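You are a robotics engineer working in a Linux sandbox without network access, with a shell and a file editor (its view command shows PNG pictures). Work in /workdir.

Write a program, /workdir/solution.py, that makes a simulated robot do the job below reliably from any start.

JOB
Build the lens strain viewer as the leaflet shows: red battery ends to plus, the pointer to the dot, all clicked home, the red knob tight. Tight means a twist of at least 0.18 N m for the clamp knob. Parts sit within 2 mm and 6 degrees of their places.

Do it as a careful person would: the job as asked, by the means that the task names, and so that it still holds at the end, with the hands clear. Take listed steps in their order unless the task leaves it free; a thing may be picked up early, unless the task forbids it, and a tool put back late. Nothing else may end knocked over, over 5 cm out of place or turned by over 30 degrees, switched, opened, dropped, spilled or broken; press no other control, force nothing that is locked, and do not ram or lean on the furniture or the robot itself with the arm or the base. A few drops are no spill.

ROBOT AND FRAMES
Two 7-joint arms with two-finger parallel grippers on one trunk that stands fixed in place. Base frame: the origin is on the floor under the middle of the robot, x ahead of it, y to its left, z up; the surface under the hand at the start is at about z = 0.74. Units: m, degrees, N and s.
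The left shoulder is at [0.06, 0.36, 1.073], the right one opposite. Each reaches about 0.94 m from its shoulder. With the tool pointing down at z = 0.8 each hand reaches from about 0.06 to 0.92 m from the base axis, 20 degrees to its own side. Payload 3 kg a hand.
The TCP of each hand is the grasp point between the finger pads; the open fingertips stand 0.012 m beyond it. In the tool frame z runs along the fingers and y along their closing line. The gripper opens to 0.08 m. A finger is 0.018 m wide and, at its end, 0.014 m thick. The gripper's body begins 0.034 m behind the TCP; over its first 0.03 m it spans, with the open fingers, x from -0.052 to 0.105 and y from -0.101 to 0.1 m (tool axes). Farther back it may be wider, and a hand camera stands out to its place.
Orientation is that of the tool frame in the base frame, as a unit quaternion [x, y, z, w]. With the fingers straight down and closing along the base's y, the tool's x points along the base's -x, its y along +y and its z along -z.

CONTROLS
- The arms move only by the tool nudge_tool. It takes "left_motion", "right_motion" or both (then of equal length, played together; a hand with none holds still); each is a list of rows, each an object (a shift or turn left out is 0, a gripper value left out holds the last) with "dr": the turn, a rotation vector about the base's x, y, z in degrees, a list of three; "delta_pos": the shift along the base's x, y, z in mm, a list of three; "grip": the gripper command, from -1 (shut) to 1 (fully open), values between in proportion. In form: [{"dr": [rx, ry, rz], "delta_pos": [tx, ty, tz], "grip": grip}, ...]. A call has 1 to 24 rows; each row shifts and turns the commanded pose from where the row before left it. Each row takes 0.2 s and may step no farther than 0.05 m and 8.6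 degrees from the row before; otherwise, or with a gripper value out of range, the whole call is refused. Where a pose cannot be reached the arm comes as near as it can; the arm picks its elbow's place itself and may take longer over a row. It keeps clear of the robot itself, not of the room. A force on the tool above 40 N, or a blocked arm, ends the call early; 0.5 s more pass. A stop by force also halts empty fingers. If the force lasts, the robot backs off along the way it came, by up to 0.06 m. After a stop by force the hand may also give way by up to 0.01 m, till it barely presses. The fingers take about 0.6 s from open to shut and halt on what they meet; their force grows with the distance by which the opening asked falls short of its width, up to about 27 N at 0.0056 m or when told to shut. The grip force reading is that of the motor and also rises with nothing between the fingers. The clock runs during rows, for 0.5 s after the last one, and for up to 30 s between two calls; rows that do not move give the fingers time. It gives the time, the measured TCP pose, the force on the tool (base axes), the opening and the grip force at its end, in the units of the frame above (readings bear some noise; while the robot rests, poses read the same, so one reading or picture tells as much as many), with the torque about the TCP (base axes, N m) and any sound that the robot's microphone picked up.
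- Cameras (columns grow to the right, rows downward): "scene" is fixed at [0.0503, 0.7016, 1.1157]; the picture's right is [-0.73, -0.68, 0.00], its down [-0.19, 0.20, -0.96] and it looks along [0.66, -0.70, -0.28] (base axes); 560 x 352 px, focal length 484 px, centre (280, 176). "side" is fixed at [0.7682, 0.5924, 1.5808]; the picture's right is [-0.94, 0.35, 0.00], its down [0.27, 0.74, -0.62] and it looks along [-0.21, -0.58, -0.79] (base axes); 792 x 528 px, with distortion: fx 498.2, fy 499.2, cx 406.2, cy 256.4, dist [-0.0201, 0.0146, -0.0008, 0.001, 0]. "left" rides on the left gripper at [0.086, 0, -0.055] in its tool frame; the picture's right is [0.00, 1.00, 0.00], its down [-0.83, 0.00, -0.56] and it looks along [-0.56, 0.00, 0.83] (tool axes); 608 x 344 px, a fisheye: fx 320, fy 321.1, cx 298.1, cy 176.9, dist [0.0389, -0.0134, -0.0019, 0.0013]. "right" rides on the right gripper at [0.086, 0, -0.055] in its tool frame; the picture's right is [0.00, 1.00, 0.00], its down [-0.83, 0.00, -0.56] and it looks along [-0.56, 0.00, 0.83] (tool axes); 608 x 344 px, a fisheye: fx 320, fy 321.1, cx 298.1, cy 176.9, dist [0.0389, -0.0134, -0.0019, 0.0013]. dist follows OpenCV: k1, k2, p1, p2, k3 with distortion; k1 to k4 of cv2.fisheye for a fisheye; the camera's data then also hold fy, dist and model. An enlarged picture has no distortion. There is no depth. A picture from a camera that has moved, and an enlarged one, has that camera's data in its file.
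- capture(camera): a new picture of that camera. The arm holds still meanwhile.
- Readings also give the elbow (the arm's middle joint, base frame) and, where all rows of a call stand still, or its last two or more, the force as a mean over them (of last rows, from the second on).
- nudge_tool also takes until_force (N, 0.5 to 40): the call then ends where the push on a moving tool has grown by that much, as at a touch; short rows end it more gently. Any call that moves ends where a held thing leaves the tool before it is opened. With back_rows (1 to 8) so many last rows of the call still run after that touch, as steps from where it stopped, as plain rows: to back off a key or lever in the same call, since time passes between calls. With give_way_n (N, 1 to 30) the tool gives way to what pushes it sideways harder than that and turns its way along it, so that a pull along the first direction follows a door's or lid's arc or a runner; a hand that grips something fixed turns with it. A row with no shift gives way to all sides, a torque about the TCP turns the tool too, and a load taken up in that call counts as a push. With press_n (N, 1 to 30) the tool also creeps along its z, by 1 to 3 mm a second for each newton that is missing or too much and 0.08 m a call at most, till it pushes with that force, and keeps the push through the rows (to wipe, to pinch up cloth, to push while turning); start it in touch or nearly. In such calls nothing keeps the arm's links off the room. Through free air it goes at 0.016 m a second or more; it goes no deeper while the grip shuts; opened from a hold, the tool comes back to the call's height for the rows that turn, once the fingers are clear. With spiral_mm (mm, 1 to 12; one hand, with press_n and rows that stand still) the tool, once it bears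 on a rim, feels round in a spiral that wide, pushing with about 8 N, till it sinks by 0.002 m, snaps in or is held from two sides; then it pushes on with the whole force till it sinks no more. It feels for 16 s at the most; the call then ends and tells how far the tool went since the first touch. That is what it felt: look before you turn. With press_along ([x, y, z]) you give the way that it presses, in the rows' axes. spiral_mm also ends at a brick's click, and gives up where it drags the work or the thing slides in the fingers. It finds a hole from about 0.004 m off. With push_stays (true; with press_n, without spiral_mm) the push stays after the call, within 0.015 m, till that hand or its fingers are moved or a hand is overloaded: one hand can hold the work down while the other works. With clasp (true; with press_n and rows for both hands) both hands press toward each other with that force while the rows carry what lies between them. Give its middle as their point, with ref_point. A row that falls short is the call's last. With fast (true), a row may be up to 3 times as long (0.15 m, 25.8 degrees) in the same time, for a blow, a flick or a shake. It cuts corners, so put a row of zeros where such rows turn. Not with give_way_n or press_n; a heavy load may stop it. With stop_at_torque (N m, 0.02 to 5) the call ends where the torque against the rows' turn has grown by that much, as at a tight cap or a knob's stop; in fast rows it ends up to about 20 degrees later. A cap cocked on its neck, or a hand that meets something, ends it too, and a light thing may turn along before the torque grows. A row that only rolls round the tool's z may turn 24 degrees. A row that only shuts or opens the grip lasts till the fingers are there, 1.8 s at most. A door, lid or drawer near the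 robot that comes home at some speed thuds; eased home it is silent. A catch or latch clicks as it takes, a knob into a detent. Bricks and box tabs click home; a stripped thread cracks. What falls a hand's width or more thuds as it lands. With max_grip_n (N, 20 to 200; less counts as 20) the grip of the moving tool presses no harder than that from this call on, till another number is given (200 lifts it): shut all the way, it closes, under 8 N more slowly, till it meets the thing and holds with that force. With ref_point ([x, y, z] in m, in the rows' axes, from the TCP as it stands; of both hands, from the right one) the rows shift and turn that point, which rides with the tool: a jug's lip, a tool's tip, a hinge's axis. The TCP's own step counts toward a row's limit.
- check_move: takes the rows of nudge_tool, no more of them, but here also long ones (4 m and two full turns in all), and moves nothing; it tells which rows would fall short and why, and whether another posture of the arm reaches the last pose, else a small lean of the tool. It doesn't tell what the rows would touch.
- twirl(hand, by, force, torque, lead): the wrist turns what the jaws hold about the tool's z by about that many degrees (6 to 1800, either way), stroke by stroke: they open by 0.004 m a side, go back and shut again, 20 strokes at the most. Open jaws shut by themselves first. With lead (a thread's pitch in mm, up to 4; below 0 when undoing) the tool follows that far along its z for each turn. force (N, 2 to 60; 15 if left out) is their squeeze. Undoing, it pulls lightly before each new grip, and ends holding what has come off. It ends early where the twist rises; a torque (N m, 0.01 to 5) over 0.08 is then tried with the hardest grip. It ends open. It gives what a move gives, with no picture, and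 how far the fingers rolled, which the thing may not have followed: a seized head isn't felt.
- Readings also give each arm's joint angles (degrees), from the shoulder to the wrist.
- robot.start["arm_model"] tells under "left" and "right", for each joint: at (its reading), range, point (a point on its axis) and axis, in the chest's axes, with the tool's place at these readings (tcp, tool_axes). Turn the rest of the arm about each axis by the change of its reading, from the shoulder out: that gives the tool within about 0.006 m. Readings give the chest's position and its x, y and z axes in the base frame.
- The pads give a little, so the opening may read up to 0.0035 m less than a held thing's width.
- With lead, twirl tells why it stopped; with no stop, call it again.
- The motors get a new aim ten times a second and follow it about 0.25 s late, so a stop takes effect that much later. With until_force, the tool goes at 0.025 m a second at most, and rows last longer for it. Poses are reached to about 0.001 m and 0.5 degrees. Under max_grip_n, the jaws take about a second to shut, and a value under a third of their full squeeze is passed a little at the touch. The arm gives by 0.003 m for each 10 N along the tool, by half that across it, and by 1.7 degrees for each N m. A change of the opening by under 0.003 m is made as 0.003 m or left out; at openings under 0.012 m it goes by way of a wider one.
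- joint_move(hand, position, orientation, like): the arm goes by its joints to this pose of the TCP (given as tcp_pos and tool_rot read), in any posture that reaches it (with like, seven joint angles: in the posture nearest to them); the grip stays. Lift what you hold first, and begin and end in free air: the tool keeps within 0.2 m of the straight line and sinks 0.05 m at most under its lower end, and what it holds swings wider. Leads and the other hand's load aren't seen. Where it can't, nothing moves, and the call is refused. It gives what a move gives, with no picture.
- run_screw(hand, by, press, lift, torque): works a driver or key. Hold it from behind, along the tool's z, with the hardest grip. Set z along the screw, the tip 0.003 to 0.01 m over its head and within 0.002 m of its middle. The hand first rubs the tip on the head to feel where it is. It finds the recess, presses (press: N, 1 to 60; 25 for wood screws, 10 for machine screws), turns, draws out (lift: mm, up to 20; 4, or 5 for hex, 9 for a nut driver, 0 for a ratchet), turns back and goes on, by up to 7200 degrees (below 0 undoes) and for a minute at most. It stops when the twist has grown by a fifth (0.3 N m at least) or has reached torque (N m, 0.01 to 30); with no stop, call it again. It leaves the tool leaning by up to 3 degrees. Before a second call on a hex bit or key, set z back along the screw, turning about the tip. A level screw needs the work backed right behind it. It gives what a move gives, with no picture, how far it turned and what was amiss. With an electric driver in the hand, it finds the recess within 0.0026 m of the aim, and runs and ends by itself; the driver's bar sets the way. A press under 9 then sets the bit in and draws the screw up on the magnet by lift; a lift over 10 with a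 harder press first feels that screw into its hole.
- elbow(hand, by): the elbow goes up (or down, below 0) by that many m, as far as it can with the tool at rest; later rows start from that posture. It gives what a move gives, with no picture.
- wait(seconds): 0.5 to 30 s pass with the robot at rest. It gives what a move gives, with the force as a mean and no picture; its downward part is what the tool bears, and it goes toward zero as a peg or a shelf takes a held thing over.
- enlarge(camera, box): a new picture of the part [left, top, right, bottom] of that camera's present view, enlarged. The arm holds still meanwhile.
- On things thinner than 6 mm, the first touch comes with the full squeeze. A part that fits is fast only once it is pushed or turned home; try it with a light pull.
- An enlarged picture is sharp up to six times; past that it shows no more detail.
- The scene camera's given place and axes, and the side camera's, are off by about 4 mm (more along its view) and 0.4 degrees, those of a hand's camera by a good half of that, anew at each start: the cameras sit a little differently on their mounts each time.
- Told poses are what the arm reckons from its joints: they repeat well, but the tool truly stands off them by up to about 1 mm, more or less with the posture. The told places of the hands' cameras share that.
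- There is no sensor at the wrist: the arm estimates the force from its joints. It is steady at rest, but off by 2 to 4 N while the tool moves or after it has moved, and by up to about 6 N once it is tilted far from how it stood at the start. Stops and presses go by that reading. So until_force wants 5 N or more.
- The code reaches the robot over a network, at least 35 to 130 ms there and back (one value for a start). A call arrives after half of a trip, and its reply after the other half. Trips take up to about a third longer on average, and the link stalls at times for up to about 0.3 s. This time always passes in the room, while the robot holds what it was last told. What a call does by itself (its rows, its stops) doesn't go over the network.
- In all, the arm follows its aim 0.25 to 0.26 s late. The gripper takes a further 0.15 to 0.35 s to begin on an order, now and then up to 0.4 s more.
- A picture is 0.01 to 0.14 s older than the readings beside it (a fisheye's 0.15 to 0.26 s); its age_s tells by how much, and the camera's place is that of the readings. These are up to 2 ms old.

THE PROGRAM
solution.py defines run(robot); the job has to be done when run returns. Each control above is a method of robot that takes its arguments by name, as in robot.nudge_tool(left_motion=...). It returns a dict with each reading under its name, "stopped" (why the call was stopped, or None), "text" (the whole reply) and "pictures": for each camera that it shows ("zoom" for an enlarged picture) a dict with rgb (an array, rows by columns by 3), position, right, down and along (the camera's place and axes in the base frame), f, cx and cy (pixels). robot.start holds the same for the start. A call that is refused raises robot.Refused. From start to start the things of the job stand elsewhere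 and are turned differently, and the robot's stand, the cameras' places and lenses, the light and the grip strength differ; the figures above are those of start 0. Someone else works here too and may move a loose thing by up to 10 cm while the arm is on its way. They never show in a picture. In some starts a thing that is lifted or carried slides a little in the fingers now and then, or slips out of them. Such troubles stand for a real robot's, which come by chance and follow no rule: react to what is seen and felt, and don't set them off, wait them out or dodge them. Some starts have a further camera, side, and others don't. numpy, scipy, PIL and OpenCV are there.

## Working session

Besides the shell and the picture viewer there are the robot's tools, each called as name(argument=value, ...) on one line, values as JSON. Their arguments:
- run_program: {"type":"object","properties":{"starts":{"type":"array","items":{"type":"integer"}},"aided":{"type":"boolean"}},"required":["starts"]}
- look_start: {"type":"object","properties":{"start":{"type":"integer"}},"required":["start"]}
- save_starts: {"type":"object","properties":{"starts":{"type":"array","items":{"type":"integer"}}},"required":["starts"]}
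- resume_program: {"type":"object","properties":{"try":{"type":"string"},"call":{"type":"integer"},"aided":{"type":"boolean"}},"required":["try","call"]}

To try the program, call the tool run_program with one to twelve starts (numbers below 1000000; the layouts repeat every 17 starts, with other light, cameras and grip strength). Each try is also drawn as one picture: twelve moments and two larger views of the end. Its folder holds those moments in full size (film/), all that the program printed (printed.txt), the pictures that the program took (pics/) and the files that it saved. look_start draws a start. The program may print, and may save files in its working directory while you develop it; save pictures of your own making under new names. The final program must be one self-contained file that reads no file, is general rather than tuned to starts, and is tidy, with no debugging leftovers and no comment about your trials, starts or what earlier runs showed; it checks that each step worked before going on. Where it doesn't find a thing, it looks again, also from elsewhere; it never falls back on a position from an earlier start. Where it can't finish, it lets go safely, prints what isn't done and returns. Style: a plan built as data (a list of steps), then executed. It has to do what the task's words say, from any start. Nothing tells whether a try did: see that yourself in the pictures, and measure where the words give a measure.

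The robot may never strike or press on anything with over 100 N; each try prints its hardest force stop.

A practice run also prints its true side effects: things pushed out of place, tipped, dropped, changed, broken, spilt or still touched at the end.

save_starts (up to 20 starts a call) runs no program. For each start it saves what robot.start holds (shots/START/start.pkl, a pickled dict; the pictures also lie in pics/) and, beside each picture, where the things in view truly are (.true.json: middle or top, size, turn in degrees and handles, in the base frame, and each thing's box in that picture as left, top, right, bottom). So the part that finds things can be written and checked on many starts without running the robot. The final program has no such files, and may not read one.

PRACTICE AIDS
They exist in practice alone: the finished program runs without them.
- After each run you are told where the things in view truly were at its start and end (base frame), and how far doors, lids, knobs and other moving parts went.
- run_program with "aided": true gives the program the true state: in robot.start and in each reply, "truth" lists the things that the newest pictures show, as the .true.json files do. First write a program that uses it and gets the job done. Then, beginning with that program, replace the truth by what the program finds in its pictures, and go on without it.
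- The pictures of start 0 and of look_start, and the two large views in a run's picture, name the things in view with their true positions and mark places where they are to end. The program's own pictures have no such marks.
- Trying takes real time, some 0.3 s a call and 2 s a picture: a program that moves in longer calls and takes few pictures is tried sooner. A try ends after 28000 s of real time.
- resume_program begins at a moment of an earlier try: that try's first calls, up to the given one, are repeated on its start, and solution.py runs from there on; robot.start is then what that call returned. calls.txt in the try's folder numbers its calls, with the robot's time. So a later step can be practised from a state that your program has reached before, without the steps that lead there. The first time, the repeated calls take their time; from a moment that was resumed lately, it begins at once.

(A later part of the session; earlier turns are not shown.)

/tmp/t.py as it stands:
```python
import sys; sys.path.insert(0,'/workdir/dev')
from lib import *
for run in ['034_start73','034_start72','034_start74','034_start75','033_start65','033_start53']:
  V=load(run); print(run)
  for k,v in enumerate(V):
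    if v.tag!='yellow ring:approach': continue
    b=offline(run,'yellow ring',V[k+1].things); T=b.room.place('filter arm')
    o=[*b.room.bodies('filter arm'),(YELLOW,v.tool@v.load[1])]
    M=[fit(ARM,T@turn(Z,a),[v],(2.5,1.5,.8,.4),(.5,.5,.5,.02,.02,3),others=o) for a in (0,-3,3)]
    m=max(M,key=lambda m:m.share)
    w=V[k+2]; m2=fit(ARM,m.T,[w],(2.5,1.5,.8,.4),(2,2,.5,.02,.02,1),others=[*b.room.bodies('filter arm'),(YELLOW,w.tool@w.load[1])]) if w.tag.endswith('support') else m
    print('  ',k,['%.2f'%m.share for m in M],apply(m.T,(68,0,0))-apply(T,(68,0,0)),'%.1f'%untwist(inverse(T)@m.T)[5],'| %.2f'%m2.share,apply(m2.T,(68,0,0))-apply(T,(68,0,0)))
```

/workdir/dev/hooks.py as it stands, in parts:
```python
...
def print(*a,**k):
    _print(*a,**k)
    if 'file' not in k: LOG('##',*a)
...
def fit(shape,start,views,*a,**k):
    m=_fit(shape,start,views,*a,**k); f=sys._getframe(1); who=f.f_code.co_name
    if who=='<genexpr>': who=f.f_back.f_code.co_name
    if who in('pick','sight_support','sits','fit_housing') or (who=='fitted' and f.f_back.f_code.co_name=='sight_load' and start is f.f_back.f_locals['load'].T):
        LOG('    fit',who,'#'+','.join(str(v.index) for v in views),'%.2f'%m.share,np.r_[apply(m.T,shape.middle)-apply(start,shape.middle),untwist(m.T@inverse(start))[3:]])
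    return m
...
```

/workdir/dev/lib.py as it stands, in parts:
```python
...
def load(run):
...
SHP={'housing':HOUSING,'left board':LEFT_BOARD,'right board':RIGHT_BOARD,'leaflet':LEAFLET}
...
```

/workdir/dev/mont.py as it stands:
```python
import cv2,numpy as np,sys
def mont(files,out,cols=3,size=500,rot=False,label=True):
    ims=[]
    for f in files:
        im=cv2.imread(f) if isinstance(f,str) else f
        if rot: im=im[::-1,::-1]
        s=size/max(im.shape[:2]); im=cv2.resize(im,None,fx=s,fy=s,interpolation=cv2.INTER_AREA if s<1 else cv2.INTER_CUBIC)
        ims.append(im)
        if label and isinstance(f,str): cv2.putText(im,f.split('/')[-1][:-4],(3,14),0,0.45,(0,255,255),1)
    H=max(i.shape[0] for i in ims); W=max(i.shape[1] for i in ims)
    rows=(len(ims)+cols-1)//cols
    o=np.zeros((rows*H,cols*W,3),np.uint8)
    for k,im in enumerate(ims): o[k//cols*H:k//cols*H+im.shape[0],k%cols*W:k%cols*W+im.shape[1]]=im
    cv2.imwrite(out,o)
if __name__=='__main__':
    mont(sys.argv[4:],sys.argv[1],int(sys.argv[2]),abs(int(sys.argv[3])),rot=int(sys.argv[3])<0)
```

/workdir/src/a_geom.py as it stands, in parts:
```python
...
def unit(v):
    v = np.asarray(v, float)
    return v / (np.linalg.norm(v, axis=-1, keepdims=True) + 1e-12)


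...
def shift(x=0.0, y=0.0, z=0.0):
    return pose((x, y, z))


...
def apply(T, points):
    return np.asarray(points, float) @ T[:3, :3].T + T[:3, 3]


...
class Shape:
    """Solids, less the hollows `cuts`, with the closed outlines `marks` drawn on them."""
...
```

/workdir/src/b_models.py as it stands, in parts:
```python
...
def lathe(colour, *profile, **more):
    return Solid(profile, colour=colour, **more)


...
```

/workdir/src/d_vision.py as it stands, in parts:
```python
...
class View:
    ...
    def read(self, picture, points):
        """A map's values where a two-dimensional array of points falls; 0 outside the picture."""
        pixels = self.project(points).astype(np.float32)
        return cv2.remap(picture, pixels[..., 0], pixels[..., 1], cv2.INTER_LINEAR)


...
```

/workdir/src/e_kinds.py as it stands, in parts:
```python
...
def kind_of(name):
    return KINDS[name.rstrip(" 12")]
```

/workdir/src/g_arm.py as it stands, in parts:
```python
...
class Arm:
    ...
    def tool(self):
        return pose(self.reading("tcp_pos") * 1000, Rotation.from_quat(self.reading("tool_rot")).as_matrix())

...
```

```bash
cd /workdir && cat src/k_build.py src/l_plan.py
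```

```text
# ---------------------------------------------------------------- handling the parts

class Builder(Scout):
    """Carries out the steps of the plan."""

    def __init__(self, robot):
        super().__init__(robot)
        self.fast = set()

    def seat(self, step):
        return self.room.place(step.on) @ step.seat

    def build(self, step):
        """Does a step, and starts it again after a trouble; tells whether it is done."""
        self.room.tried = []
        for _ in range(8):
            try:
                if self.room.area is None:
                    self.survey()
                arm, hold = self.fetch(step)
                self.insert(arm, step, inverse(self.seat(step)) @ hold.goal)
                return True
            except Trouble as trouble:
                print(f"{step.part}: {trouble}")
                for arm in self.arms:
                    self.free_hand(arm)
                if isinstance(trouble, Lost):
                    break
        return False

    def free_hand(self, arm):
        """Lifts a hand clear and sets down what it holds: on a free spot, or failing that right below."""
        for way_out in (self.put_aside, self.put_below):
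            if arm.load and not arm.holds:
                self.last_seen[arm.load.name], arm.load = arm.tool[:3, 3], None
            try:
                return way_out(arm)
            except Trouble as trouble:
                print(f"while freeing the {arm.side} hand: {trouble}")

    def put_aside(self, arm):
        if arm not in self.parked:
            arm.aim = arm.tool
            arm.feel(35 * Z, 15, 5)
        if arm.load:
            errand = Freeing(self.room, arm, arm.load.name, arm.tool[:3, 3])
            goal = errand.goal(inverse(arm.load.T), arm.load.width, -1)[1]
            if goal is None:
                raise Trouble("there is no free spot")
            self.set_down(arm, goal)

    def put_below(self, arm):
        if arm.load:
            arm.feel((TABLE_HEIGHT - arm.tool[2, 3]) * Z, 8, 5)
            self.let_go(arm)

    # ---- taking a part

    def fetch(self, step):
        """Takes a part with a grip that can build it in. Where it lies badly, it is first set down better."""
        for moves in range(5):
            if any(arm.load for arm in self.arms):
                raise Lost("a hand is not free")
            views = self.locate(step.part)
            errand, hold = self.choose(step, moves)
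            self.pick(errand, hold, views)
            if isinstance(errand, Building):
                return errand.arm, hold
            self.set_down(errand.arm, hold.goal)
        raise Trouble("it does not come to lie so that it can be built in")

    def choose(self, step, moves):
        """The errand to do next with a part, and the hold for it."""
        room, name, seat = self.room, step.part, self.seat(step)
        point = room.middle(name)
        leans = (0, 0) if step.finish == "screw" else (24 if moves < 3 else 48, 48)
        errands = []
        for arm in self.arms_for(point):
            errands += [Building(room, arm, name, seat, leans[0]), Moving(room, arm, name, point),
                        Building(room, arm, name, seat, leans[1])]
        if kind_of(name).shape is LAMP and not self.heading_known:
            errands = [errand for errand in errands if not isinstance(errand, Building)]
        errands += [Freeing(room, arm, name, point) for arm in self.arms_for(point)]
        for margin, errand in product((1, -0.3), errands):
            hold = choose_hold(errand, margin)
            if hold:
                room.tried.append(room.place(name) @ hold.grip)
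                return errand, hold
        self.survey()
        raise Trouble("no hand can get at it")

    def pick(self, errand, hold, views):
        room, arm, name = self.room, errand.arm, errand.name
        shape, T = room.things[name]
        way = way_in(T @ hold.grip)
        arm.open_to(hold.opening)
        self.go(arm, shift(*-40 * way) @ T @ hold.grip)
        view = arm.look(room.middle(name), shape.reach + 12)
        check, match = (fit(shape, T, each, (1.5, 0.8, 0.4), (2, 2, 2, 3, 3, 3), others=room.bodies(name))
                        for each in ([view], [view, *views]))
        if check.share < 0.45 and check.surplus < -10:
            raise Trouble("it is no longer where it was")
        tool = match.T @ hold.grip
        arm.trim(shift(*-40 * way) @ tool, 0.4)
        if arm.feel(40 * way, 8, 4):
            if (tool[:3, 3] - arm.tool[:3, 3]) @ way > 3:
                arm.feel(-40 * way, 15, 5)
                self.survey()
                raise Trouble("the hand met something on its way down")
            arm.slide(-0.8 * way)
        shut = arm.open_to(0)
        arm.rest()
        if not (shut and (6 if isinstance(errand, Freeing) else hold.width - 4.5) < arm.gap < hold.width + 2):
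            arm.open_to(hold.opening)
            raise Trouble("the fingers did not close on it as planned")
        del room.things[name]
        arm.load = Load(name, shape, inverse(hold.grip), arm.gap + 0.7)
        if arm.feel(25 * Z, 14, 4):
            self.let_go(arm)
            raise Trouble("it does not come free")

    def sight_load(self, arm):
        """Measures how the part lies in the fingers; tells whether that worked."""
        load, kind = arm.load, kind_of(arm.load.name)
        view = arm.look(apply(arm.tool @ load.T, load.shape.middle), load.shape.reach + 10)
        slips = [shift(x, 0, z + 6) @ turn(Y, a) @ shift(z=-6)
                 for x, z, a in product((0, -5, 5), (0, -3, 4, 8), (0, -12, 12, -24, 24))]
        match = likeliest([view], kind, [view.tool @ slip @ load.T for slip in slips], self.room.bodies(),
                          (2, 0.4, 2, 0.7, 5, 1), view.tool)
        if match.share < 0.55 or paintwork([view], kind, match.T, self.room.bodies()) < -0.2:
            return False
        T = keyed([view], kind, match.T, []) if kind.shape is DIMMER else None
        spin = 0 if T is None else heading((inverse(match.T) @ T)[:3, 0])
        arm.load = load._replace(T=inverse(view.tool) @ match.T @ turn(Z, spin if abs(spin) > 3 else 0.3 * spin))
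        return True

    def let_go(self, arm):
        """Opens the fingers as far as there is space, records the part and lifts the hand off it."""
        load, tool = arm.load, arm.tool
        opening = load.width + next((play for play in (16, 12, 8, 5) if self.room.hand_space(tool, load.width + play) > 2), 3.5)
        arm.load = None
        arm.open_to(opening)
        arm.rest(3)
        self.room.things[load.name] = (load.shape, tool @ load.T)
        arm.aim = arm.tool
        arm.feel(32 * Z, 12, 5)

    def set_down(self, arm, goal):
        self.go(arm, shift(z=22) @ goal @ inverse(arm.load.T))
        self.sight_load(arm)
        tool = shift(z=22) @ goal @ inverse(arm.load.T)
        if self.room.hand_space(shift(z=-21) @ tool, arm.gap) > 0:
            arm.move([tool], 5)
        if arm.feel(-34 * Z, 6):
            arm.slide(0.5 * Z)
        self.let_go(arm)

    # ---- building it in

    def insert(self, arm, step, spin):
        """Puts the held part into its seat, turned by `spin` about its own z."""
        self.approach(arm, step, spin)
        keyed_part = step.finish == "click" and kind_of(step.part).round and step.seat[2, 2] > 0.9
        for attempt, twisted in enumerate((0, 0, 9, -9, 18, -18) if keyed_part else (0, 0, 0, 0)):
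            goal = self.sight_seat(arm, step, spin) @ turn(Z, twisted)
            clicks = self.link.clicks
            if self.lower(arm, step, goal, feeling=attempt > 0):
                done = {"click": self.click_in, "rest": self.rest_in, "screw": self.screw_on}[step.finish]
                if done(arm, step, goal, clicks):
                    return self.confirm(arm, step, goal)
            self.draw_out(arm, step, goal)
        raise Trouble("it does not go into its seat")

    def draw_out(self, arm, step, goal):
        """Lifts the part off its seat again, and makes sure that nothing comes along with it."""
        arm.aim = arm.tool
        arm.feel((step.entry + 10 - self.height(arm, goal)) * Z, 15, 3)
        if not self.sight_support(arm, step):
            self.put_below(arm)
            raise Trouble(f"the {step.on} did not stay in its place")

    def approach(self, arm, step, spin):
        """Brings the part high over its seat and makes sure of the housing from there."""
        for _ in range(3):
            self.go(arm, shift(z=step.entry + 60) @ self.seat(step) @ spin @ inverse(arm.load.T))
            view = arm.look(self.room.place("housing")[:3, 3], 125)
            held = (arm.load.shape, view.tool @ arm.load.T)
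            if self.fit_housing([view], [held]):
                if step.on == "filter arm":
                    self.fit_swivel(view, held)
                return
            self.seek_housing(arm)
        raise Trouble("the housing does not show under the hand")

    def fit_swivel(self, view, held):
        """Measures how far the knob has dragged the filter arm round, within its play on the column."""
        T, others = self.room.place("filter arm"), [*self.room.bodies("filter arm"), held]
        matches = [fit(ARM, T @ turn(Z, a), [view], (2.5, 1.5, 0.8, 0.4), (0.5, 0.5, 0.5, 0.02, 0.02, 3), others=others)
                   for a in (0, -3, 3)]
        self.room.correct("filter arm", max(matches, key=lambda match: match.share).T)

    def sight_seat(self, arm, step, spin):
        """Holds the part just over its seat, looks at both, and gives the pose at which the part is to end."""
        room = self.room
        for _ in range(3):
            before = arm.load.T
            tool = self.seat(step) @ spin @ inverse(before)
            if room.hand_space(tool, arm.gap) < -1 or room.posture(arm, tool) is None \
                    or (step.finish == "screw" and angle(tool[:3, 2], -Z) > 3):
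                raise Trouble("the hand can't bring it home with this grip")
            height = next(h for h in np.arange(step.entry + 12, 200, 3) if room.load_space(arm, shift(z=h) @ tool) > 10)
            if arm.follow([shift(z=height) @ tool], 8, until_force=10):
                raise Trouble("something is in the way over its seat")
            arm.rest(1)
            if not self.sight_load(arm):
                raise Trouble("it does not show well in the fingers")
            distance, turned = apart(before, arm.load.T)
            if distance > 5 or turned > 6:
                continue
            if self.sight_support(arm, step):
                return self.seat(step) @ spin
            self.approach(arm, step, spin)
        raise Trouble(f"the {step.on} does not show well under it")

    def sight_support(self, arm, step):
        """Measures anew the thing that is to take the held part; tells whether it shows about where it was."""
        view = arm.look(self.seat(step)[:3, 3], 90)
        shape, T = self.room.things[step.on]
        match = fit(shape, T, [view], (2.5, 1.5, 0.8, 0.4), (2, 2, 0.5, 0.02, 0.02, 1),
                    others=[*self.room.bodies(step.on), (arm.load.shape, view.tool @ arm.load.T)])
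        if match.share > 0.5:
            self.room.correct(step.on, match.T)
        return match.share > 0.5

    @staticmethod
    def height(arm, goal):
        """How far the held part is above its goal."""
        return (arm.tool @ arm.load.T)[2, 3] - goal[2, 3]

    def lower(self, arm, step, goal, feeling):
        """Lowers the part till it touches; tells whether its seat has taken it."""
        above = shift(z=step.entry + 2.5) @ goal @ inverse(arm.load.T)
        if arm.follow([above], 3, until_force=8):
            return False
        arm.trim(above, free=Z)
        arm.feel(-(step.entry + 4) * Z)
        if feeling and self.height(arm, goal) > step.bite:
            arm.nudge([STILL] * 4, press_n=9, spiral_mm=3, press_along=[0, 0, -1])
            arm.aim = arm.tool
        return self.height(arm, goal) <= step.bite

    def click_in(self, arm, step, goal, clicks):
        """Pushes the part till it clicks: held in the fingers, and failing that with the fingertips on its top."""
        def clicked():
            return self.link.clicks > clicks

        if not arm.press(clicked) and self.sight_load(arm) and self.height(arm, goal) > 4.5:
            return False
        self.let_go(arm)
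        if not clicked():
            shape, T = self.room.things[step.part]
            top = np.r_[self.room.middle(step.part)[:2], apply(T, shape.points)[:, 2].max()]
            arm.open_to(0)
            arm.move([frame(top + 30 * Z, -Z, arm.tool[:3, 0])], 10)
            arm.feel(-24 * Z)
            arm.press(clicked)
            arm.feel(32 * Z, 12, 5)
        if clicked():
            self.fast.add(step.part)
        else:
            print(f"{step.part}: pressed in fully, but no click was heard")
        return True

    def rest_in(self, arm, step, goal, clicks):
        if not arm.press(lambda: self.height(arm, goal) < 1.2):
            return False
        self.let_go(arm)
        return True

    def screw_on(self, arm, step, goal, clicks):
        """Runs the knob down its thread till the twist rises with the knob at its seat's height."""
        load, arm.load = arm.load, None
        self.fast.add(step.part)
        self.room.things[step.part] = (load.shape, goal)
        tight = False
        for _ in range(6):
            reply = self.link.call("twirl", hand=arm.side, by=900, force=15, torque=KNOB_TORQUE, lead=THREAD_PITCH)
            arm.aim = arm.tool
            tight = "torque asked" in str(reply["stopped"]) and (arm.tool @ load.T)[2, 3] - goal[2, 3] < 1.5
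            if tight:
                break
        arm.feel(32 * Z, 12, 5)
        if not tight:
            raise Lost("it does not come tight")
        return True

    def confirm(self, arm, step, goal):
        """Makes sure by pictures that the part sits where it should, and records it as built in."""
        room, shape = self.room, kind_of(step.part).shape

        def sits(views, goal):
            match = fit(shape, goal, views, (2.5, 1.5, 0.8, 0.4), (2, 2, 2, 3, 3, 3), others=room.bodies(step.part))
            distance, tilt = (4, 9) if step.part in self.fast else (2.5, 5)
            return match.share > 0.5 and apart(match.T, goal)[0] < distance and angle(match.T[:3, 2], goal[:3, 2]) < tilt

        point = apply(goal, shape.middle)
        if not sits([arm.look(point, shape.reach + 15)], goal):
            views = list(self.look_round(arm, point, 200, 110, 2, step.part))
            self.fit_housing(views)
            if not sits(views, self.seat(step)):
                raise (Lost if step.part in self.fast else Trouble)("it does not sit in its seat")
        room.things[step.part] = (shape, self.seat(step))
        room.built.append(step.part)


# ---------------------------------------------------------------- the plan, in the leaflet's order

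KNOB_TORQUE = 0.27  # N m, with a margin over the 0.18 asked for, since the wrist's reading is rough
THREAD_PITCH = 1.0

# on: the thing that takes the part. seat: the part's pose in that thing's frame. entry: how far over the seat the two
# begin to fit closely. bite: from how far over the seat the part is surely guided. finish: how it goes home.
Step = namedtuple("Step", "part on seat entry bite finish")
PLAN = [
    Step("battery 1", "housing", frame((-37, -27.9, -12.5), -Y), 19.5, 9, "click"),
    Step("battery 2", "housing", frame((-37, 29.4, -12.5), -Y), 19.5, 9, "click"),
    Step("cover", "housing", shift(-37, 0, -3.3) @ turn(Z, 90), 3.3, 2.4, "click"),
    Step("dimmer knob", "housing", shift(33, -66, -0.3) @ turn(Z, 180), 9, 6, "click"),
    Step("lamp", "housing", shift(31, 0, 7.6), 7.8, 6.7, "click"),
    Step("diffuser cup", "housing", shift(31), 7.7, 5, "rest"),
    Step("teal ring", "diffuser cup", shift(z=19), 9, 6, "rest"),
    Step("column", "housing", shift(31, 68, -16.4), 16.4, 12, "click"),
    Step("filter arm", "column", shift(z=96.2) @ turn(Z, -90), 23, 18, "rest"),
    Step("clamp knob", "column", shift(z=120.2), 15, 10, "screw"),
    Step("yellow ring", "filter arm", shift(68, 0, 2), 8, 5, "rest"),
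    Step("eyepiece", "yellow ring", shift(z=12), 7, 4, "rest"),
]


def run(robot):
    builder = Builder(robot)
    for number, step in enumerate(PLAN):
        if not builder.build(step):
            print("Not done:", ", ".join(left.part for left in PLAN[number:]))
            break
        print(f"{step.part}: built in")
    try:
        builder.park()
    except Trouble as trouble:
        print(f"The hands are not back at rest: {trouble}")
```

```bash
cd /workdir && cat dev/hooks.py && cat dev/mk.sh && cat dev/lib.py && cat dev/t.py && cat dev/sm.py && cat dev/sub.py && cat dev/r.py
```

```text
# ---- dev hooks (not in the final program)
import pickle, os, time, sys
np.set_printoptions(precision=1,suppress=True,linewidth=220)
DEV=dict(calls=0,looks=0,tag='',b=None,start=None,resume=None,t0=time.time())
NM={'battery':'battery','cover':'battery cover','dimmer knob':'dimmer knob','lamp':'lamp module','diffuser cup':'diffuser cup','teal ring':'teal filter ring','column':'square column','filter arm':'filter arm','clamp knob':'clamp knob','yellow ring':'yellow filter ring','eyepiece':'eyepiece'}
_LOGF=open('log.txt','w')
def LOG(*a): print('[%d %.0f]'%(DEV['calls'],DEV['b'].link.reading['clock'] if DEV['b'] else 0),*a,file=_LOGF,flush=True)
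_print=print
def print(*a,**k):
    _print(*a,**k)
    if 'file' not in k: LOG('##',*a)
def vs_truth(name,T):
    kind=kind_of(name); c=apply(T,kind.shape.middle-[0,0,3.9*(kind.shape is LAMP)]); L=[t for t in DEV['b'].link.reading.get('truth') or [] if t['name']==NM[kind.name]]
    s='at %s tilt %.0f yaw %.0f'%(c.round(),angle(T[:3,2],Z),heading(T[:3,0]))
    if not L: return s
    t=min(L,key=lambda t:np.linalg.norm(np.array(t['centre'])*1000-c)); return s+' | err %s true tilt %s yaw %.0f'%((c-np.array(t['centre'])*1000).round(1),t['tilt'],t['yaw'])
_look=Arm.look
def _logged_look(self,point,radius):
    v=_look(self,point,radius); DEV['calls']+=1; b=DEV['b']
    e=dict(tag=DEV['tag']+':'+sys._getframe(1).f_code.co_name,side=self.side,T=v.T,tool=v.tool,gap=self.gap,f=v.f,centre=v.centre,mount=self.mount,point=np.array(point),radius=radius,call=DEV['calls'],cast=v.cast,
           clock=self.link.reading['clock'],truth=self.link.reading.get('truth'),joints=self.joints,load=self.load and (self.load.name,self.load.T),things={n:T for n,(s,T) in b.room.things.items()},area=b.room.area)
    with open('log.pkl','ab') as f: pickle.dump(e,f)
    v.index=DEV['looks']; DEV['looks']+=1
    return v
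Arm.look=_logged_look
_call=Link.call
def _logged_call(self,name,**k):
    try: r=_call(self,name,**k)
    finally: DEV['calls']+=1
    odd=[l for l in r['text'].split('\n') if 'leant' in l or l.startswith('heard') or (l.startswith('stopped') and 'as much as was asked' not in l)]
    if odd or name=='twirl' or 'spiral_mm' in k: LOG('    !',name,[l for l in r['text'].split('\n') if not l.startswith(('left','right','chest','clock','truth','stops so'))],*([np.array(r[k['hand']+'_tcp_pos'])*1000,r[k['hand']+'_moment']] if name=='twirl' else []))
    return r
Link.call=_logged_call
_fit=fit
def fit(shape,start,views,*a,**k):
    m=_fit(shape,start,views,*a,**k); f=sys._getframe(1); who=f.f_code.co_name
    if who=='<genexpr>': who=f.f_back.f_code.co_name
    if who in('pick','sight_support','sits','fit_housing') or (who=='fitted' and f.f_back.f_code.co_name=='sight_load' and start is f.f_back.f_locals['load'].T):
        LOG('    fit',who,'#'+','.join(str(v.index) for v in views),'%.2f'%m.share,np.r_[apply(m.T,shape.middle)-apply(start,shape.middle),untwist(m.T@inverse(start))[3:]])
    return m
_fit_about=fit_about
def fit_about(shape,start,views,*a,**k):
    m=_fit_about(shape,start,views,*a,**k); who=sys._getframe(1).f_code.co_name
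    if who in('sight_support','fit_housing'): LOG('    fit',who,'#'+','.join(str(v.index) for v in views),'%.2f'%m.share,np.r_[apply(m.T,shape.middle)-apply(start,shape.middle),untwist(m.T@inverse(start))[3:]])
    return m
def wrapm(cls,name,after=None,before=None):
    f=getattr(cls,name)
    def g(self,*a,**k):
        if before: before(self,*a,**k)
        t=time.process_time(); r=f(self,*a,**k)
        if after: after(self,r,time.process_time()-t,*a,**k)
        return r
    setattr(cls,name,g)
def _init(self,r,t,robot):
    DEV['b']=self
    if DEV['resume']:
        st=DEV['resume']; SHP={'housing':HOUSING,'left board':LEFT_BOARD,'right board':RIGHT_BOARD,'leaflet':LEAFLET}
        self.room.things={n:(SHP.get(n) or kind_of(n).shape,T) for n,T in st['things'].items()}; self.room.area=st['area']; self.room.built=list(st['built']); DEV['calls']=st['calls']
        for a in self.arms:
            a.mount,a.cast,a.aim=st['arms'][a.side]; self.calibrated.add(a)
            if a.side in st['parked']: self.parked.add(a)
def _pre_init(self,robot):
    if DEV['resume']:
        for k in('arm_model','pictures'): robot.start[k]=DEV['resume']['start'][k]
    DEV['start']=dict(robot.start)
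wrapm(Builder,'__init__',_init,_pre_init)
def _save(self,step):
    DEV['tag']=step.part; LOG('=====',step.part,'real %.0f'%(time.time()-DEV['t0']))
    pickle.dump(dict(things={n:T for n,(s,T) in self.room.things.items()},area=self.room.area,built=self.room.built,calls=DEV['calls'],parked=[a.side for a in self.parked],
        arms={a.side:(a.mount,a.cast,a.aim) for a in self.arms},start=DEV['start']),open('state_%s.pkl'%step.part.replace(' ','_'),'wb'))
wrapm(Builder,'fetch',before=_save)
wrapm(Scout,'calibrate',lambda s,r,t,arm,v:LOG('  calibrate',arm.side,r,untwist(arm.mount),untwist(s.room.place('housing'))))
wrapm(Scout,'spot',lambda s,r,t,name,v,h:LOG('  spot',name,h,'#%d..'%v[0].index,'%.0fs'%t,vs_truth(name,s.room.place(name)) if name in s.room.things else 'MISSING'))
wrapm(Scout,'inspect',lambda s,r,t,name:LOG('  inspect',name,r and '#'+','.join(str(v.index) for v in r),'%.0fs'%t,vs_truth(name,s.room.place(name)) if r else 'MISSING'))
wrapm(Builder,'choose',lambda s,r,t,step,m:LOG('  choose',type(r[0]).__name__,r[0].arm.side,'%.0fs price %.0f play %.0f tilt %.0f>%.0f'%(t,r[1].price,r[1].opening-r[1].width,angle((s.room.place(r[0].name)@r[1].grip)[:3,2],-Z),angle((r[1].goal@r[1].grip)[:3,2],-Z)),'goal',r[1].goal[:3,3].round(),'tilt %.0f'%angle(r[1].goal[:3,2],Z)))
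wrapm(Builder,'pick',lambda s,r,t,e,h,v:LOG('  picked gap %.1f/%.1f'%(e.arm.gap,h.width)))
wrapm(Builder,'lower',lambda s,r,t,arm,step,goal,feeling:LOG('  lower',r,'height %.1f'%s.height(arm,goal),'off',((arm.tool@arm.load.T)[:2,3]-goal[:2,3]),arm.reading('force')))
_press=Arm.press
def _logged_press(self,enough):
    F=[]; z=self.tool[:3,3]
    def e(): F.append(self.reading('force')); return enough()
    r=_press(self,e); F=np.array(F); LOG('  push',r,'steps %d'%(len(F)-2),'moved',self.tool[:3,3]-z,'max',F[np.abs(F).argmax(0),range(3)]); return r
Arm.press=_logged_press
wrapm(Builder,'confirm',lambda s,r,t,arm,step,goal:LOG('  confirmed',vs_truth(step.part,s.room.place(step.part))))
def resume(path):
    """dev/r.py calls this; then resume_program at the call number that the state holds"""
    DEV['resume']=st=pickle.load(open(path,'rb')); PLAN[:]=[s for s in PLAN if s.part not in st['built']]
#!/bin/bash
cd /workdir; cat src/[a-y]_*.py dev/hooks.py "$@" > solution.py
import glob,pickle,sys
sys.path.insert(0,'/workdir/dev')
from mont import mont
from tools import ortho
for _f in sorted(glob.glob('/workdir/src/[a-y]_*.py')):
    exec(compile(open(_f).read(),_f,'exec'))
np.set_printoptions(precision=2,suppress=True,linewidth=200)
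def overlay(view,items,zoom=1,others=(),gain=1.3):
    im=(255*(view.rgb[:,:,::-1]/255.)**(1/gain)).astype(np.uint8)
    im=cv2.resize(im,None,fx=zoom,fy=zoom,interpolation=cv2.INTER_CUBIC)
    for shape,T in items:
        p,w=visible_edges(view,shape,T,others)
        for u in (view.project(apply(T,p))+0.5)*zoom-0.5: cv2.circle(im,tuple(np.round(u*16).astype(int)),12,(255,0,255),-1,cv2.LINE_AA,4)
    return im
def rect(view,T,ur,vr,res,grid=10,gain=1.3):
    pic=dict(rgb=view.rgb,position=view.eye/1000,right=view.T[:3,0],down=view.T[:3,1],along=view.T[:3,2],f=view.f,cx=view.centre[0]+.5,cy=view.centre[1]+.5)
    return ortho(pic,T[:3,3]/1000,T[:3,0],T[:3,1],np.array(ur)/1000,np.array(vr)/1000,res/1000,grid/1000,gain)
def load(run):
    run=glob.glob('/workdir/runs/%s*'%run)[0] if not run.startswith('/') else run
    E=[]
    with open(run+'/log.pkl','rb') as f:
        while True:
            try: E.append(pickle.load(f))
            except EOFError: break
    pics=sorted(glob.glob(run+'/pics/*_zoom.png'),key=lambda p:int(p.split('/')[-1].split('_')[0]))[-len(E):]
    V=[]
    for i,(e,p) in enumerate(zip(E,pics)):
        v=View.__new__(View); v.__dict__.update(e); v.rgb=np.ascontiguousarray(cv2.imread(p)[:,:,::-1]); v.blurred={}; v.maps=None; v.hand=fingers(v.tool,v.gap); v.file=p; v.index=i
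        V.append(v)
    for v in V:
        if getattr(v,'cast',None) is None: v.cast=table_tint([u for u in V if u.side==v.side][0].rgb)
    return V

import json
def truths(s):
    """all things of layout s (start positions), name -> list of dicts"""
    out={}
    def add(t):
        L=out.setdefault(t['name'],[])
        if all(np.linalg.norm(np.subtract(t['centre'],u['centre']))>0.005 for u in L): L.append(t)
    for f in glob.glob(f'/workdir/shots/{s%17}/pics/*.true.json'):
        j=json.load(open(f))
        for t in (j if isinstance(j,list) else j['things']): add(t)
    return out
def tpose(t,shape):
    """pose from a truth entry, for upright things"""
    c=np.array(t['centre'])*1000; n=t['name']
    if shape is BATTERY: return frame(c,turn(Z,t['yaw'])[:3,0],Z)
    if shape is HOUSING: return shift(c[0],c[1],778)
    if 'board' in n: return shift(c[0],c[1],752)@turn(Z,t['yaw']+90)
    if 'leaflet' in n: return shift(c[0],c[1],740)@turn(Z,t['yaw']+90)@shift(-96.5)
    return shift(*c)@turn(Z,t['yaw'])@shift(*-shape.middle)@shift(z=3.9*(shape is LAMP))
SH={'battery':BATTERY,'battery cover':COVER,'dimmer knob':DIMMER,'lamp module':LAMP,'diffuser cup':CUP,'teal filter ring':TEAL,'square column':COLUMN,'filter arm':ARM,'clamp knob':CLAMP,'yellow filter ring':YELLOW,'eyepiece':EYEPIECE,
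'viewer housing':HOUSING,'left strain viewer parts board':LEFT_BOARD,'right strain viewer parts board':RIGHT_BOARD,'strain viewer leaflet':LEAFLET}
def edgepic(v,shape,T,others=(),size=500,width=.5):
    im=(255*(v.rgb[:,:,::-1]/255.)**(1/1.4)).astype(np.uint8); p,w=visible_edges(v,shape,T,others); px,ac,wt=match_edges(v,T,p,w,max(width,.8)); u=v.project(apply(T,p))
    miss=((u-px)*ac).sum(1)/v.scale(apply(T,p))
    for a,m,k in zip(u,miss,wt): cv2.circle(im,tuple(np.round(a*16).astype(int)),24,(255,0,0) if k<.3 else (0,255,0) if abs(m)<.25 else (0,0,255),-1,cv2.LINE_AA,4)
    return cv2.resize(im,(size,size),interpolation=cv2.INTER_AREA)
def sheet(ims,cols,name='a'):
    ims=ims+[ims[0]*0]*(-len(ims)%cols); cv2.imwrite('/workdir/pics/%s.png'%name,np.vstack([np.hstack(ims[i:i+cols]) for i in range(0,len(ims),cols)]))
SHP={'housing':HOUSING,'left board':LEFT_BOARD,'right board':RIGHT_BOARD,'leaflet':LEAFLET}
def offline(run,part,things=None):
    """a Builder without a robot, from a saved state"""
    st=pickle.load(open(glob.glob('/workdir/runs/%s*/state_%s.pkl'%(run,part.replace(' ','_')))[0],'rb'))
    class R: start=st['start']
    b=Builder(R); b.room.things={n:(SHP.get(n) or kind_of(n).shape,T) for n,T in (things or st['things']).items()}; b.room.area=st['area']; b.room.built=list(st['built'])
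    return b
STEP={s.part:s for s in PLAN}
def put(b,v,load=None):
    """puts the offline builder's arm where it was at a view"""
    arm=b.arms[v.side=='right']; r=b.link.reading=dict(b.link.reading); arm.aim=v.tool
    r[v.side+'_joint angles']=v.joints; r[v.side+'_finger_gap']=v.gap/1000; r[v.side+'_tcp_pos']=v.tool[:3,3]/1000; r[v.side+'_tool_rot']=Rotation.from_matrix(v.tool[:3,:3]).as_quat()
    return arm
from lib import *
NM={'battery':'battery','cover':'battery cover','dimmer knob':'dimmer knob','lamp':'lamp module','diffuser cup':'diffuser cup','teal ring':'teal filter ring','column':'square column','filter arm':'filter arm','clamp knob':'clamp knob','yellow ring':'yellow filter ring','eyepiece':'eyepiece'}
out=[]
for d in sorted(glob.glob('/workdir/runs/03[456]*')):
    V=load(d)
    for v in V:
        if not v.tag.endswith('sight_load') or not v.load: continue
        kind=kind_of(v.load[0]); tr=[np.array(t['centre'])*1000 for t in v.truth if t['name']==NM[kind.name]]
        if not tr: continue
        T=v.tool@v.load[1]; c=apply(T,kind.shape.middle-[0,0,3.9*(kind.shape is LAMP)]); t=min(tr,key=lambda t:np.linalg.norm(t-c))
        if np.linalg.norm(t-c)>6 or (kind.name!='battery' and T[2,2]<.99): continue
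        bodies=[(SHP.get(m) or kind_of(m).shape,P) for m,P in v.things.items()]
        v.blurred={}
        out.append((kind.name,v,T,t,bodies))
import pickle
R={}
for n,v,T,t,bodies in out:
    kind=kind_of(n); c0=kind.shape.middle-[0,0,3.9*(kind.shape is LAMP)]
    S=[shift(*(t-apply(T,c0))+k*unit(t-v.eye))@T for k in (0,2,-2)]
    m=max((fit(kind.shape,s,[v],(1.5,.8,.4,.4),(4,1,4,1,8,1),v.tool,bodies) for s in S),key=lambda m:m.share)
    v.blurred={}; v.maps=None
    if m.share>.8: R.setdefault(n,[]).append(np.r_[(apply(m.T,c0)-t)@v.tool[:3,:3],(apply(m.T,c0)-t)@unit(t-v.eye),(t-apply(T,c0))@v.tool[:3,:3]])
for n,r in R.items(): r=np.array(r); print('%-13s'%n,len(r),'fit err tool xyz, ray',np.median(r[:,:4],0),'sd',r[:,:4].std(0),'| truth-prior',np.median(r[:,4:],0),r[:,4:].std(0))
"""compact summary of run logs: python dev/sm.py 030 031 ..."""
import sys,glob,re
for r in sys.argv[1:]:
  for d in sorted(glob.glob('/workdir/runs/%s*'%r)):
    L=open(d+'/log.txt').read().split('\n'); out=[]; part=''; built=0; real=''
    for l in L:
        m=re.match(r'\[(\d+) (\d+)\]\s+(.*)',l)
        if not m: continue
        c,t,s=m.groups(); keep=None
        if s.startswith('====='): part=s[6:].split(' real')[0]; real=s.split('real')[1]
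        elif s.startswith('##'):
            if 'built in' in s and 'does not' not in s: built+=1
            else: keep=s
        elif 'MISSING' in s or 'False' in s: keep=s.split(' [')[0] if s.startswith(('push','calib')) else re.sub(r'\] \[.*',']',s)
        elif s.startswith('choose'):
            if 'Moving' in s or 'Freeing' in s or float(re.search(r'price (\S+)',s).group(1))>55: keep=s
        elif s.startswith('!'):
            if 'leant' in s or ('stopped' in s and 'as was asked' not in s and 'torque asked' not in s and 'it sank' not in s) or ('heard' in s and 'heard: snap' not in s): keep=s[:200]
        elif s.startswith('fit'):
            w=s.split(); v=[float(x) for x in re.search(r'\[(.*)\]',s).group(1).split()]
            if float(w[3])<0.62 or max(map(abs,v[:3]))>2.2 or max(map(abs,v[3:]))>4: keep=s
        elif s.startswith(('inspect','spot','confirmed')) and 'err' in s:
            v=[float(x) for x in re.search(r'err \[(.*?)\]',s).group(1).split()]; a,b=re.findall(r'tilt (\d+)',s)
            if max(map(abs,v))>(3.5 if s.startswith('spot') else 2) or (abs(int(a)-int(b))>8 and 'batt' not in s+part): keep=s
        if keep: out.append('  %s %s| %s'%(c,part[:7],re.sub(r'\s+',' ',keep)))
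    print(d.split('/')[-1],'built',built,'real',real); print('\n'.join(out[:40]))
    p=open(d+'/printed.txt').read()
    if 'Traceback' in p: print(p[-700:])
def sub(p,a,b):
    p='/workdir/'+p; s=open(p).read(); assert s.count(a)==1,(p,s.count(a),a); open(p,'w').write(s.replace(a,b))
resume('/workdir/runs/030_start34/state_lamp.pkl')
def run(robot):
    b=Builder(robot); arm=b.arms[1]; arm.aim=arm.tool
    def show(tag): _print(tag,'aim',arm.aim[:3,3],'tool',arm.tool[:3,3],'rot',untwist(arm.tool@inverse(T0))[3:],'F',arm.reading('force'),'M',np.round(arm.reading('moment')*100),b.link.reading.get('heard'),b.link.reading['stopped'] and b.link.reading['stopped'][:70])
    T0=arm.tool; arm.rest(3); show('start'); F0=arm.reading('force'); goal=T0[:3,3]-[0.4,0.4,0]
    out=unit((T0[:3,3]-arm.chain.points[0])*(1,1,0))
    for k in range(12):
        F=arm.reading('force')-F0
        side=(goal-arm.tool[:3,3]+0.25*F)*(1,1,0)*0.7
        arm.slide(-2*Z-0.6*out+side,1); arm.rest(3); show(k)
        if b.link.clicks or arm.reading('force')[2]>34: break
```

```bash
cd /workdir/dev && time python t.py; cat > /tmp/size.py <<'E'
import json,glob
seen={}
for f in glob.glob('/workdir/shots/0/pics/*.true.json'):
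    j=json.load(open(f))
    for t in (j if isinstance(j,list) else j['things']): seen[t['name']]=t
for n,t in seen.items(): print(n,{k:v for k,v in t.items() if k not in('name','box')})
E
python /tmp/size.py
```

```text
battery       61 fit err tool xyz, ray [ 1.59 -0.16 -0.88 -1.88] sd [0.71 0.43 0.63 0.86] | truth-prior [-0.01  0.12  0.  ] [0.76 0.44 0.83]
dimmer knob   20 fit err tool xyz, ray [-0.19 -0.11  0.6   0.55] sd [0.53 0.35 0.33 0.47] | truth-prior [ 0.16  0.06 -0.4 ] [0.55 0.42 0.68]
lamp          22 fit err tool xyz, ray [-0.48  0.18  1.07  0.94] sd [0.55 0.39 0.42 0.6 ] | truth-prior [-0.13 -0.15 -0.56] [0.51 0.43 0.81]
diffuser cup  15 fit err tool xyz, ray [-0.07  0.06  0.16  0.19] sd [0.28 0.41 0.35 0.22] | truth-prior [-0.2  -0.22  0.1 ] [0.37 0.43 1.21]
teal ring     14 fit err tool xyz, ray [-0.07  0.3   0.37  0.42] sd [0.32 0.51 0.38 0.35] | truth-prior [-0.1  -0.34 -0.59] [0.54 0.5  0.46]
column        11 fit err tool xyz, ray [ 0.02 -0.15 -0.07  0.1 ] sd [0.5  0.7  0.36 0.44] | truth-prior [ 0.07  0.19 -0.6 ] [0.5  0.68 0.3 ]
clamp knob    17 fit err tool xyz, ray [-1.04  0.07  1.17  1.73] sd [0.4  0.45 0.44 0.47] | truth-prior [ 0.07 -0.22 -0.5 ] [0.41 0.49 1.09]
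yellow ring   39 fit err tool xyz, ray [-0.28 -0.03  0.61  0.55] sd [0.33 0.46 0.31 0.33] | truth-prior [ 0.17 -0.01 -0.6 ] [0.49 0.47 0.44]
eyepiece      13 fit err tool xyz, ray [-0.3   0.21  0.54  0.54] sd [0.24 0.42 0.41 0.33] | truth-prior [-0.06 -0.13 -0.2 ] [0.5  0.45 0.53]
filter arm    6 fit err tool xyz, ray [-0.84  0.05  0.71  1.08] sd [0.62 0.47 0.21 0.56] | truth-prior [ 0.26  0.02 -0.76] [0.56 0.41 0.26]
cover         37 fit err tool xyz, ray [-0.15  0.14  1.03  0.83] sd [0.56 0.46 0.35 0.53] | truth-prior [-0.12 -0.1  -0.77] [0.94 0.48 1.38]
diffuser cup {'centre': [0.573, -0.337, 0.766], 'size': [0.046, 0.046, 0.028], 'yaw': 91.0, 'tilt': 0, 'foot_top_z': [0.752, 0.78]}
teal filter ring {'centre': [0.618, -0.41, 0.757], 'size': [0.055, 0.055, 0.013], 'yaw': 25.0, 'tilt': 25, 'foot_top_z': [0.736, 0.778]}
filter arm {'centre': [0.724, 0.327, 0.771], 'size': [0.11, 0.056, 0.024], 'yaw': -90.0, 'tilt': 0, 'foot_top_z': [0.759, 0.783]}
yellow filter ring {'centre': [0.768, -0.153, 0.757], 'size': [0.052, 0.052, 0.019], 'yaw': -171.0, 'tilt': 25, 'foot_top_z': [0.736, 0.778]}
eyepiece {'centre': [0.738, -0.425, 0.762], 'size': [0.048, 0.048, 0.028], 'yaw': 6.0, 'tilt': 82, 'foot_top_z': [0.729, 0.795]}
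battery {'centre': [0.527, 0.183, 0.759], 'size': [0.05, 0.014, 0.015], 'yaw': -126.0, 'tilt': 9, 'foot_top_z': [0.751, 0.767]}
battery cover {'centre': [0.625, 0.266, 0.761], 'size': [0.118, 0.056, 0.018], 'yaw': 72.0, 'tilt': 0, 'foot_top_z': [0.752, 0.769]}
lamp module {'centre': [0.814, -0.254, 0.751], 'size': [0.026, 0.026, 0.022], 'yaw': -55.0, 'tilt': 180, 'foot_top_z': [0.74, 0.762]}
square column {'centre': [0.719, 0.205, 0.821], 'size': [0.024, 0.024, 0.135], 'yaw': -90.0, 'tilt': 0, 'foot_top_z': [0.754, 0.889]}
clamp knob {'centre': [0.673, -0.139, 0.75], 'size': [0.028, 0.028, 0.015], 'yaw': 157.0, 'tilt': 24, 'foot_top_z': [0.736, 0.764]}
dimmer knob {'centre': [0.643, -0.341, 0.76], 'size': [0.024, 0.024, 0.016], 'yaw': -157.0, 'tilt': 0, 'foot_top_z': [0.752, 0.768]}
right strain viewer parts board {'centre': [0.645, -0.278, 0.75], 'size': [0.25, 0.25, 0.02], 'yaw': -85.0, 'tilt': 0, 'foot_top_z': [0.74, 0.76]}
left strain viewer parts board {'centre': [0.649, 0.285, 0.755], 'size': [0.25, 0.25, 0.03], 'yaw': -90.0, 'tilt': 0, 'foot_top_z': [0.74, 0.77]}
viewer housing {'centre': [0.679, 0.005, 0.764], 'size': [0.18, 0.138, 0.048], 'yaw': -90.0, 'tilt': 0, 'foot_top_z': [0.74, 0.788]}
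real	1m20.647s
user	1m16.679s
sys	0m2.308s
```

```bash
cd /workdir/dev && cat > t.py <<'E'
from lib import *
import sys
NM={'battery':'battery','cover':'battery cover','dimmer knob':'dimmer knob','lamp':'lamp module','diffuser cup':'diffuser cup','teal ring':'teal filter ring','column':'square column','filter arm':'filter arm','clamp knob':'clamp knob','yellow ring':'yellow filter ring','eyepiece':'eyepiece'}
def bat(r,h=25,b=10.5,n=23.8):
    return Shape([lathe("blue", (0, -h), (r-.5, -h), (r, -h+.5), (r, b), (0, b), lines=(3,)),
                 lathe("red", (0, b), (r, b), (r, n-.5), (r-.5, n), (0, n)),
                 lathe(None, (0, n), (2.3, n), (2.3, h), (0, h), outline=False)], step=1)
def clamp(r): return Shape([lathe("red", (3.3, 5), (3.3, 0), (8.8, 0), (8.8, 5.1), (r, 5.1), (r, 15.2), (3.3, 15.2), (3.3, 5),lines=(1, 6))], step=1)
VAR={'battery':[('7.15',bat(7.15)),('7.25',bat(7.25)),('7.2/25.2',bat(7.2,25.2,10.5,24.0))],'clamp knob':[('13.75',clamp(13.75)),('13.85',clamp(13.85))]}
R={}
for d in sorted(glob.glob('/workdir/runs/03[456]*')):
    V=load(d)
    for v in V:
        if not v.tag.endswith('sight_load') or not v.load: continue
        kind=kind_of(v.load[0]); tr=[np.array(t['centre'])*1000 for t in v.truth if t['name']==NM[kind.name]]
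        if not tr or kind.name not in VAR: continue
        T=v.tool@v.load[1]; c0=kind.shape.middle; c=apply(T,c0); t=min(tr,key=lambda t:np.linalg.norm(t-c))
        if np.linalg.norm(t-c)>6 or (kind.name!='battery' and T[2,2]<.99): continue
        bodies=[(SHP.get(m) or kind_of(m).shape,P) for m,P in v.things.items()]
        S=[shift(*(t-apply(T,c0))+k*unit(t-v.eye))@T for k in (0,2,-2)]
        for tag,shape in VAR[kind.name]:
            m=max((fit(shape,s,[v],(1.5,.8,.4,.4),(4,1,4,1,8,1),v.tool,bodies) for s in S),key=lambda m:m.share)
            if m.share>.8: R.setdefault((kind.name,tag,np.sign(m.T[:3,2]@v.tool[:3,0]) if kind.name=='battery' else 0),[]).append(np.r_[(apply(m.T,c0)-t)@v.tool[:3,:3],(apply(m.T,c0)-t)@unit(t-v.eye),m.share])
        v.blurred={}; v.maps=None
for n,r in sorted(R.items()): r=np.array(r); print(n,len(r),'fit err tool xyz, ray, share',np.median(r,0),'sd',r.std(0))
E
time python t.py
```

```text
('battery', '7.15', np.float64(-1.0)) 55 fit err tool xyz, ray, share [ 0.96 -0.18 -0.45 -1.09  1.  ] sd [0.63 0.41 0.59 0.76 0.01]
('battery', '7.15', np.float64(1.0)) 6 fit err tool xyz, ray, share [-0.3  -0.03  0.25  0.35  1.  ] sd [0.43 0.6  0.57 0.63 0.  ]
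('battery', '7.2/25.2', np.float64(-1.0)) 55 fit err tool xyz, ray, share [ 0.47 -0.18 -0.13 -0.56  1.  ] sd [0.6  0.42 0.59 0.73 0.02]
('battery', '7.2/25.2', np.float64(1.0)) 6 fit err tool xyz, ray, share [-1.17 -0.03  0.91  1.48  1.  ] sd [0.45 0.6  0.58 0.65 0.  ]
('battery', '7.25', np.float64(-1.0)) 55 fit err tool xyz, ray, share [ 0.25 -0.19  0.11 -0.26  1.  ] sd [0.6  0.41 0.53 0.69 0.01]
('battery', '7.25', np.float64(1.0)) 6 fit err tool xyz, ray, share [-0.94 -0.03  0.72  1.1   1.  ] sd [0.33 0.59 0.49 0.49 0.  ]
('clamp knob', '13.75', 0) 17 fit err tool xyz, ray, share [-0.63  0.11  0.7   0.98  0.97] sd [0.49 0.45 0.4  0.53 0.03]
('clamp knob', '13.85', 0) 17 fit err tool xyz, ray, share [-0.9   0.1   0.9   1.39  0.97] sd [0.47 0.45 0.42 0.52 0.01]
real	1m1.667s
user	0m58.712s
sys	0m1.501s
```

```bash
cd /workdir/dev && python - <<'E'
s=open('t.py').read()
s=s.replace("def bat(r,h=25,b=10.5,n=23.8):","def bat(r,q,h=25,b=10.5,n=23.8):").replace("""lathe("red", (0, b), (r, b), (r, n-.5), (r-.5, n), (0, n))""","""lathe("red", (0, b), (q, b), (q, n-.5), (q-.5, n), (0, n))""")
s=s.replace("[('7.15',bat(7.15)),('7.25',bat(7.25)),('7.2/25.2',bat(7.2,7.2,25.2,10.5,24.0))]","")
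import re
s=re.sub(r"VAR=.*","VAR={'battery':[('a',bat(7.28,7.15)),('b',bat(7.25,7.25,25.25,10.5,23.5)),('c',bat(7.25,7.15,25.25,10.5,23.8))],'clamp knob':[('13.6',clamp(13.6))]}",s)
open('t.py','w').write(s)
E
time python t.py
```

```text
('battery', 'a', np.float64(-1.0)) 55 fit err tool xyz, ray, share [ 0.03 -0.18  0.25  0.05  1.  ] sd [0.49 0.42 0.44 0.51 0.01]
('battery', 'a', np.float64(1.0)) 6 fit err tool xyz, ray, share [-0.56 -0.07  0.42  0.57  1.  ] sd [0.4  0.57 0.51 0.56 0.  ]
('battery', 'b', np.float64(-1.0)) 55 fit err tool xyz, ray, share [-0.16 -0.18  0.31  0.28  1.  ] sd [0.5  0.42 0.44 0.52 0.  ]
('battery', 'b', np.float64(1.0)) 6 fit err tool xyz, ray, share [ 0.03 -0.03  0.25  0.16  1.  ] sd [0.41 0.58 0.43 0.49 0.  ]
('battery', 'c', np.float64(-1.0)) 55 fit err tool xyz, ray, share [-0.07 -0.16  0.28  0.21  1.  ] sd [0.47 0.42 0.51 0.56 0.01]
('battery', 'c', np.float64(1.0)) 6 fit err tool xyz, ray, share [-0.56 -0.01  0.5   0.64  1.  ] sd [0.44 0.58 0.6  0.66 0.  ]
('clamp knob', '13.6', 0) 17 fit err tool xyz, ray, share [0.07 0.12 0.39 0.21 0.96] sd [0.54 0.45 0.46 0.62 0.04]
real	1m0.517s
user	0m58.167s
sys	0m1.428s
```

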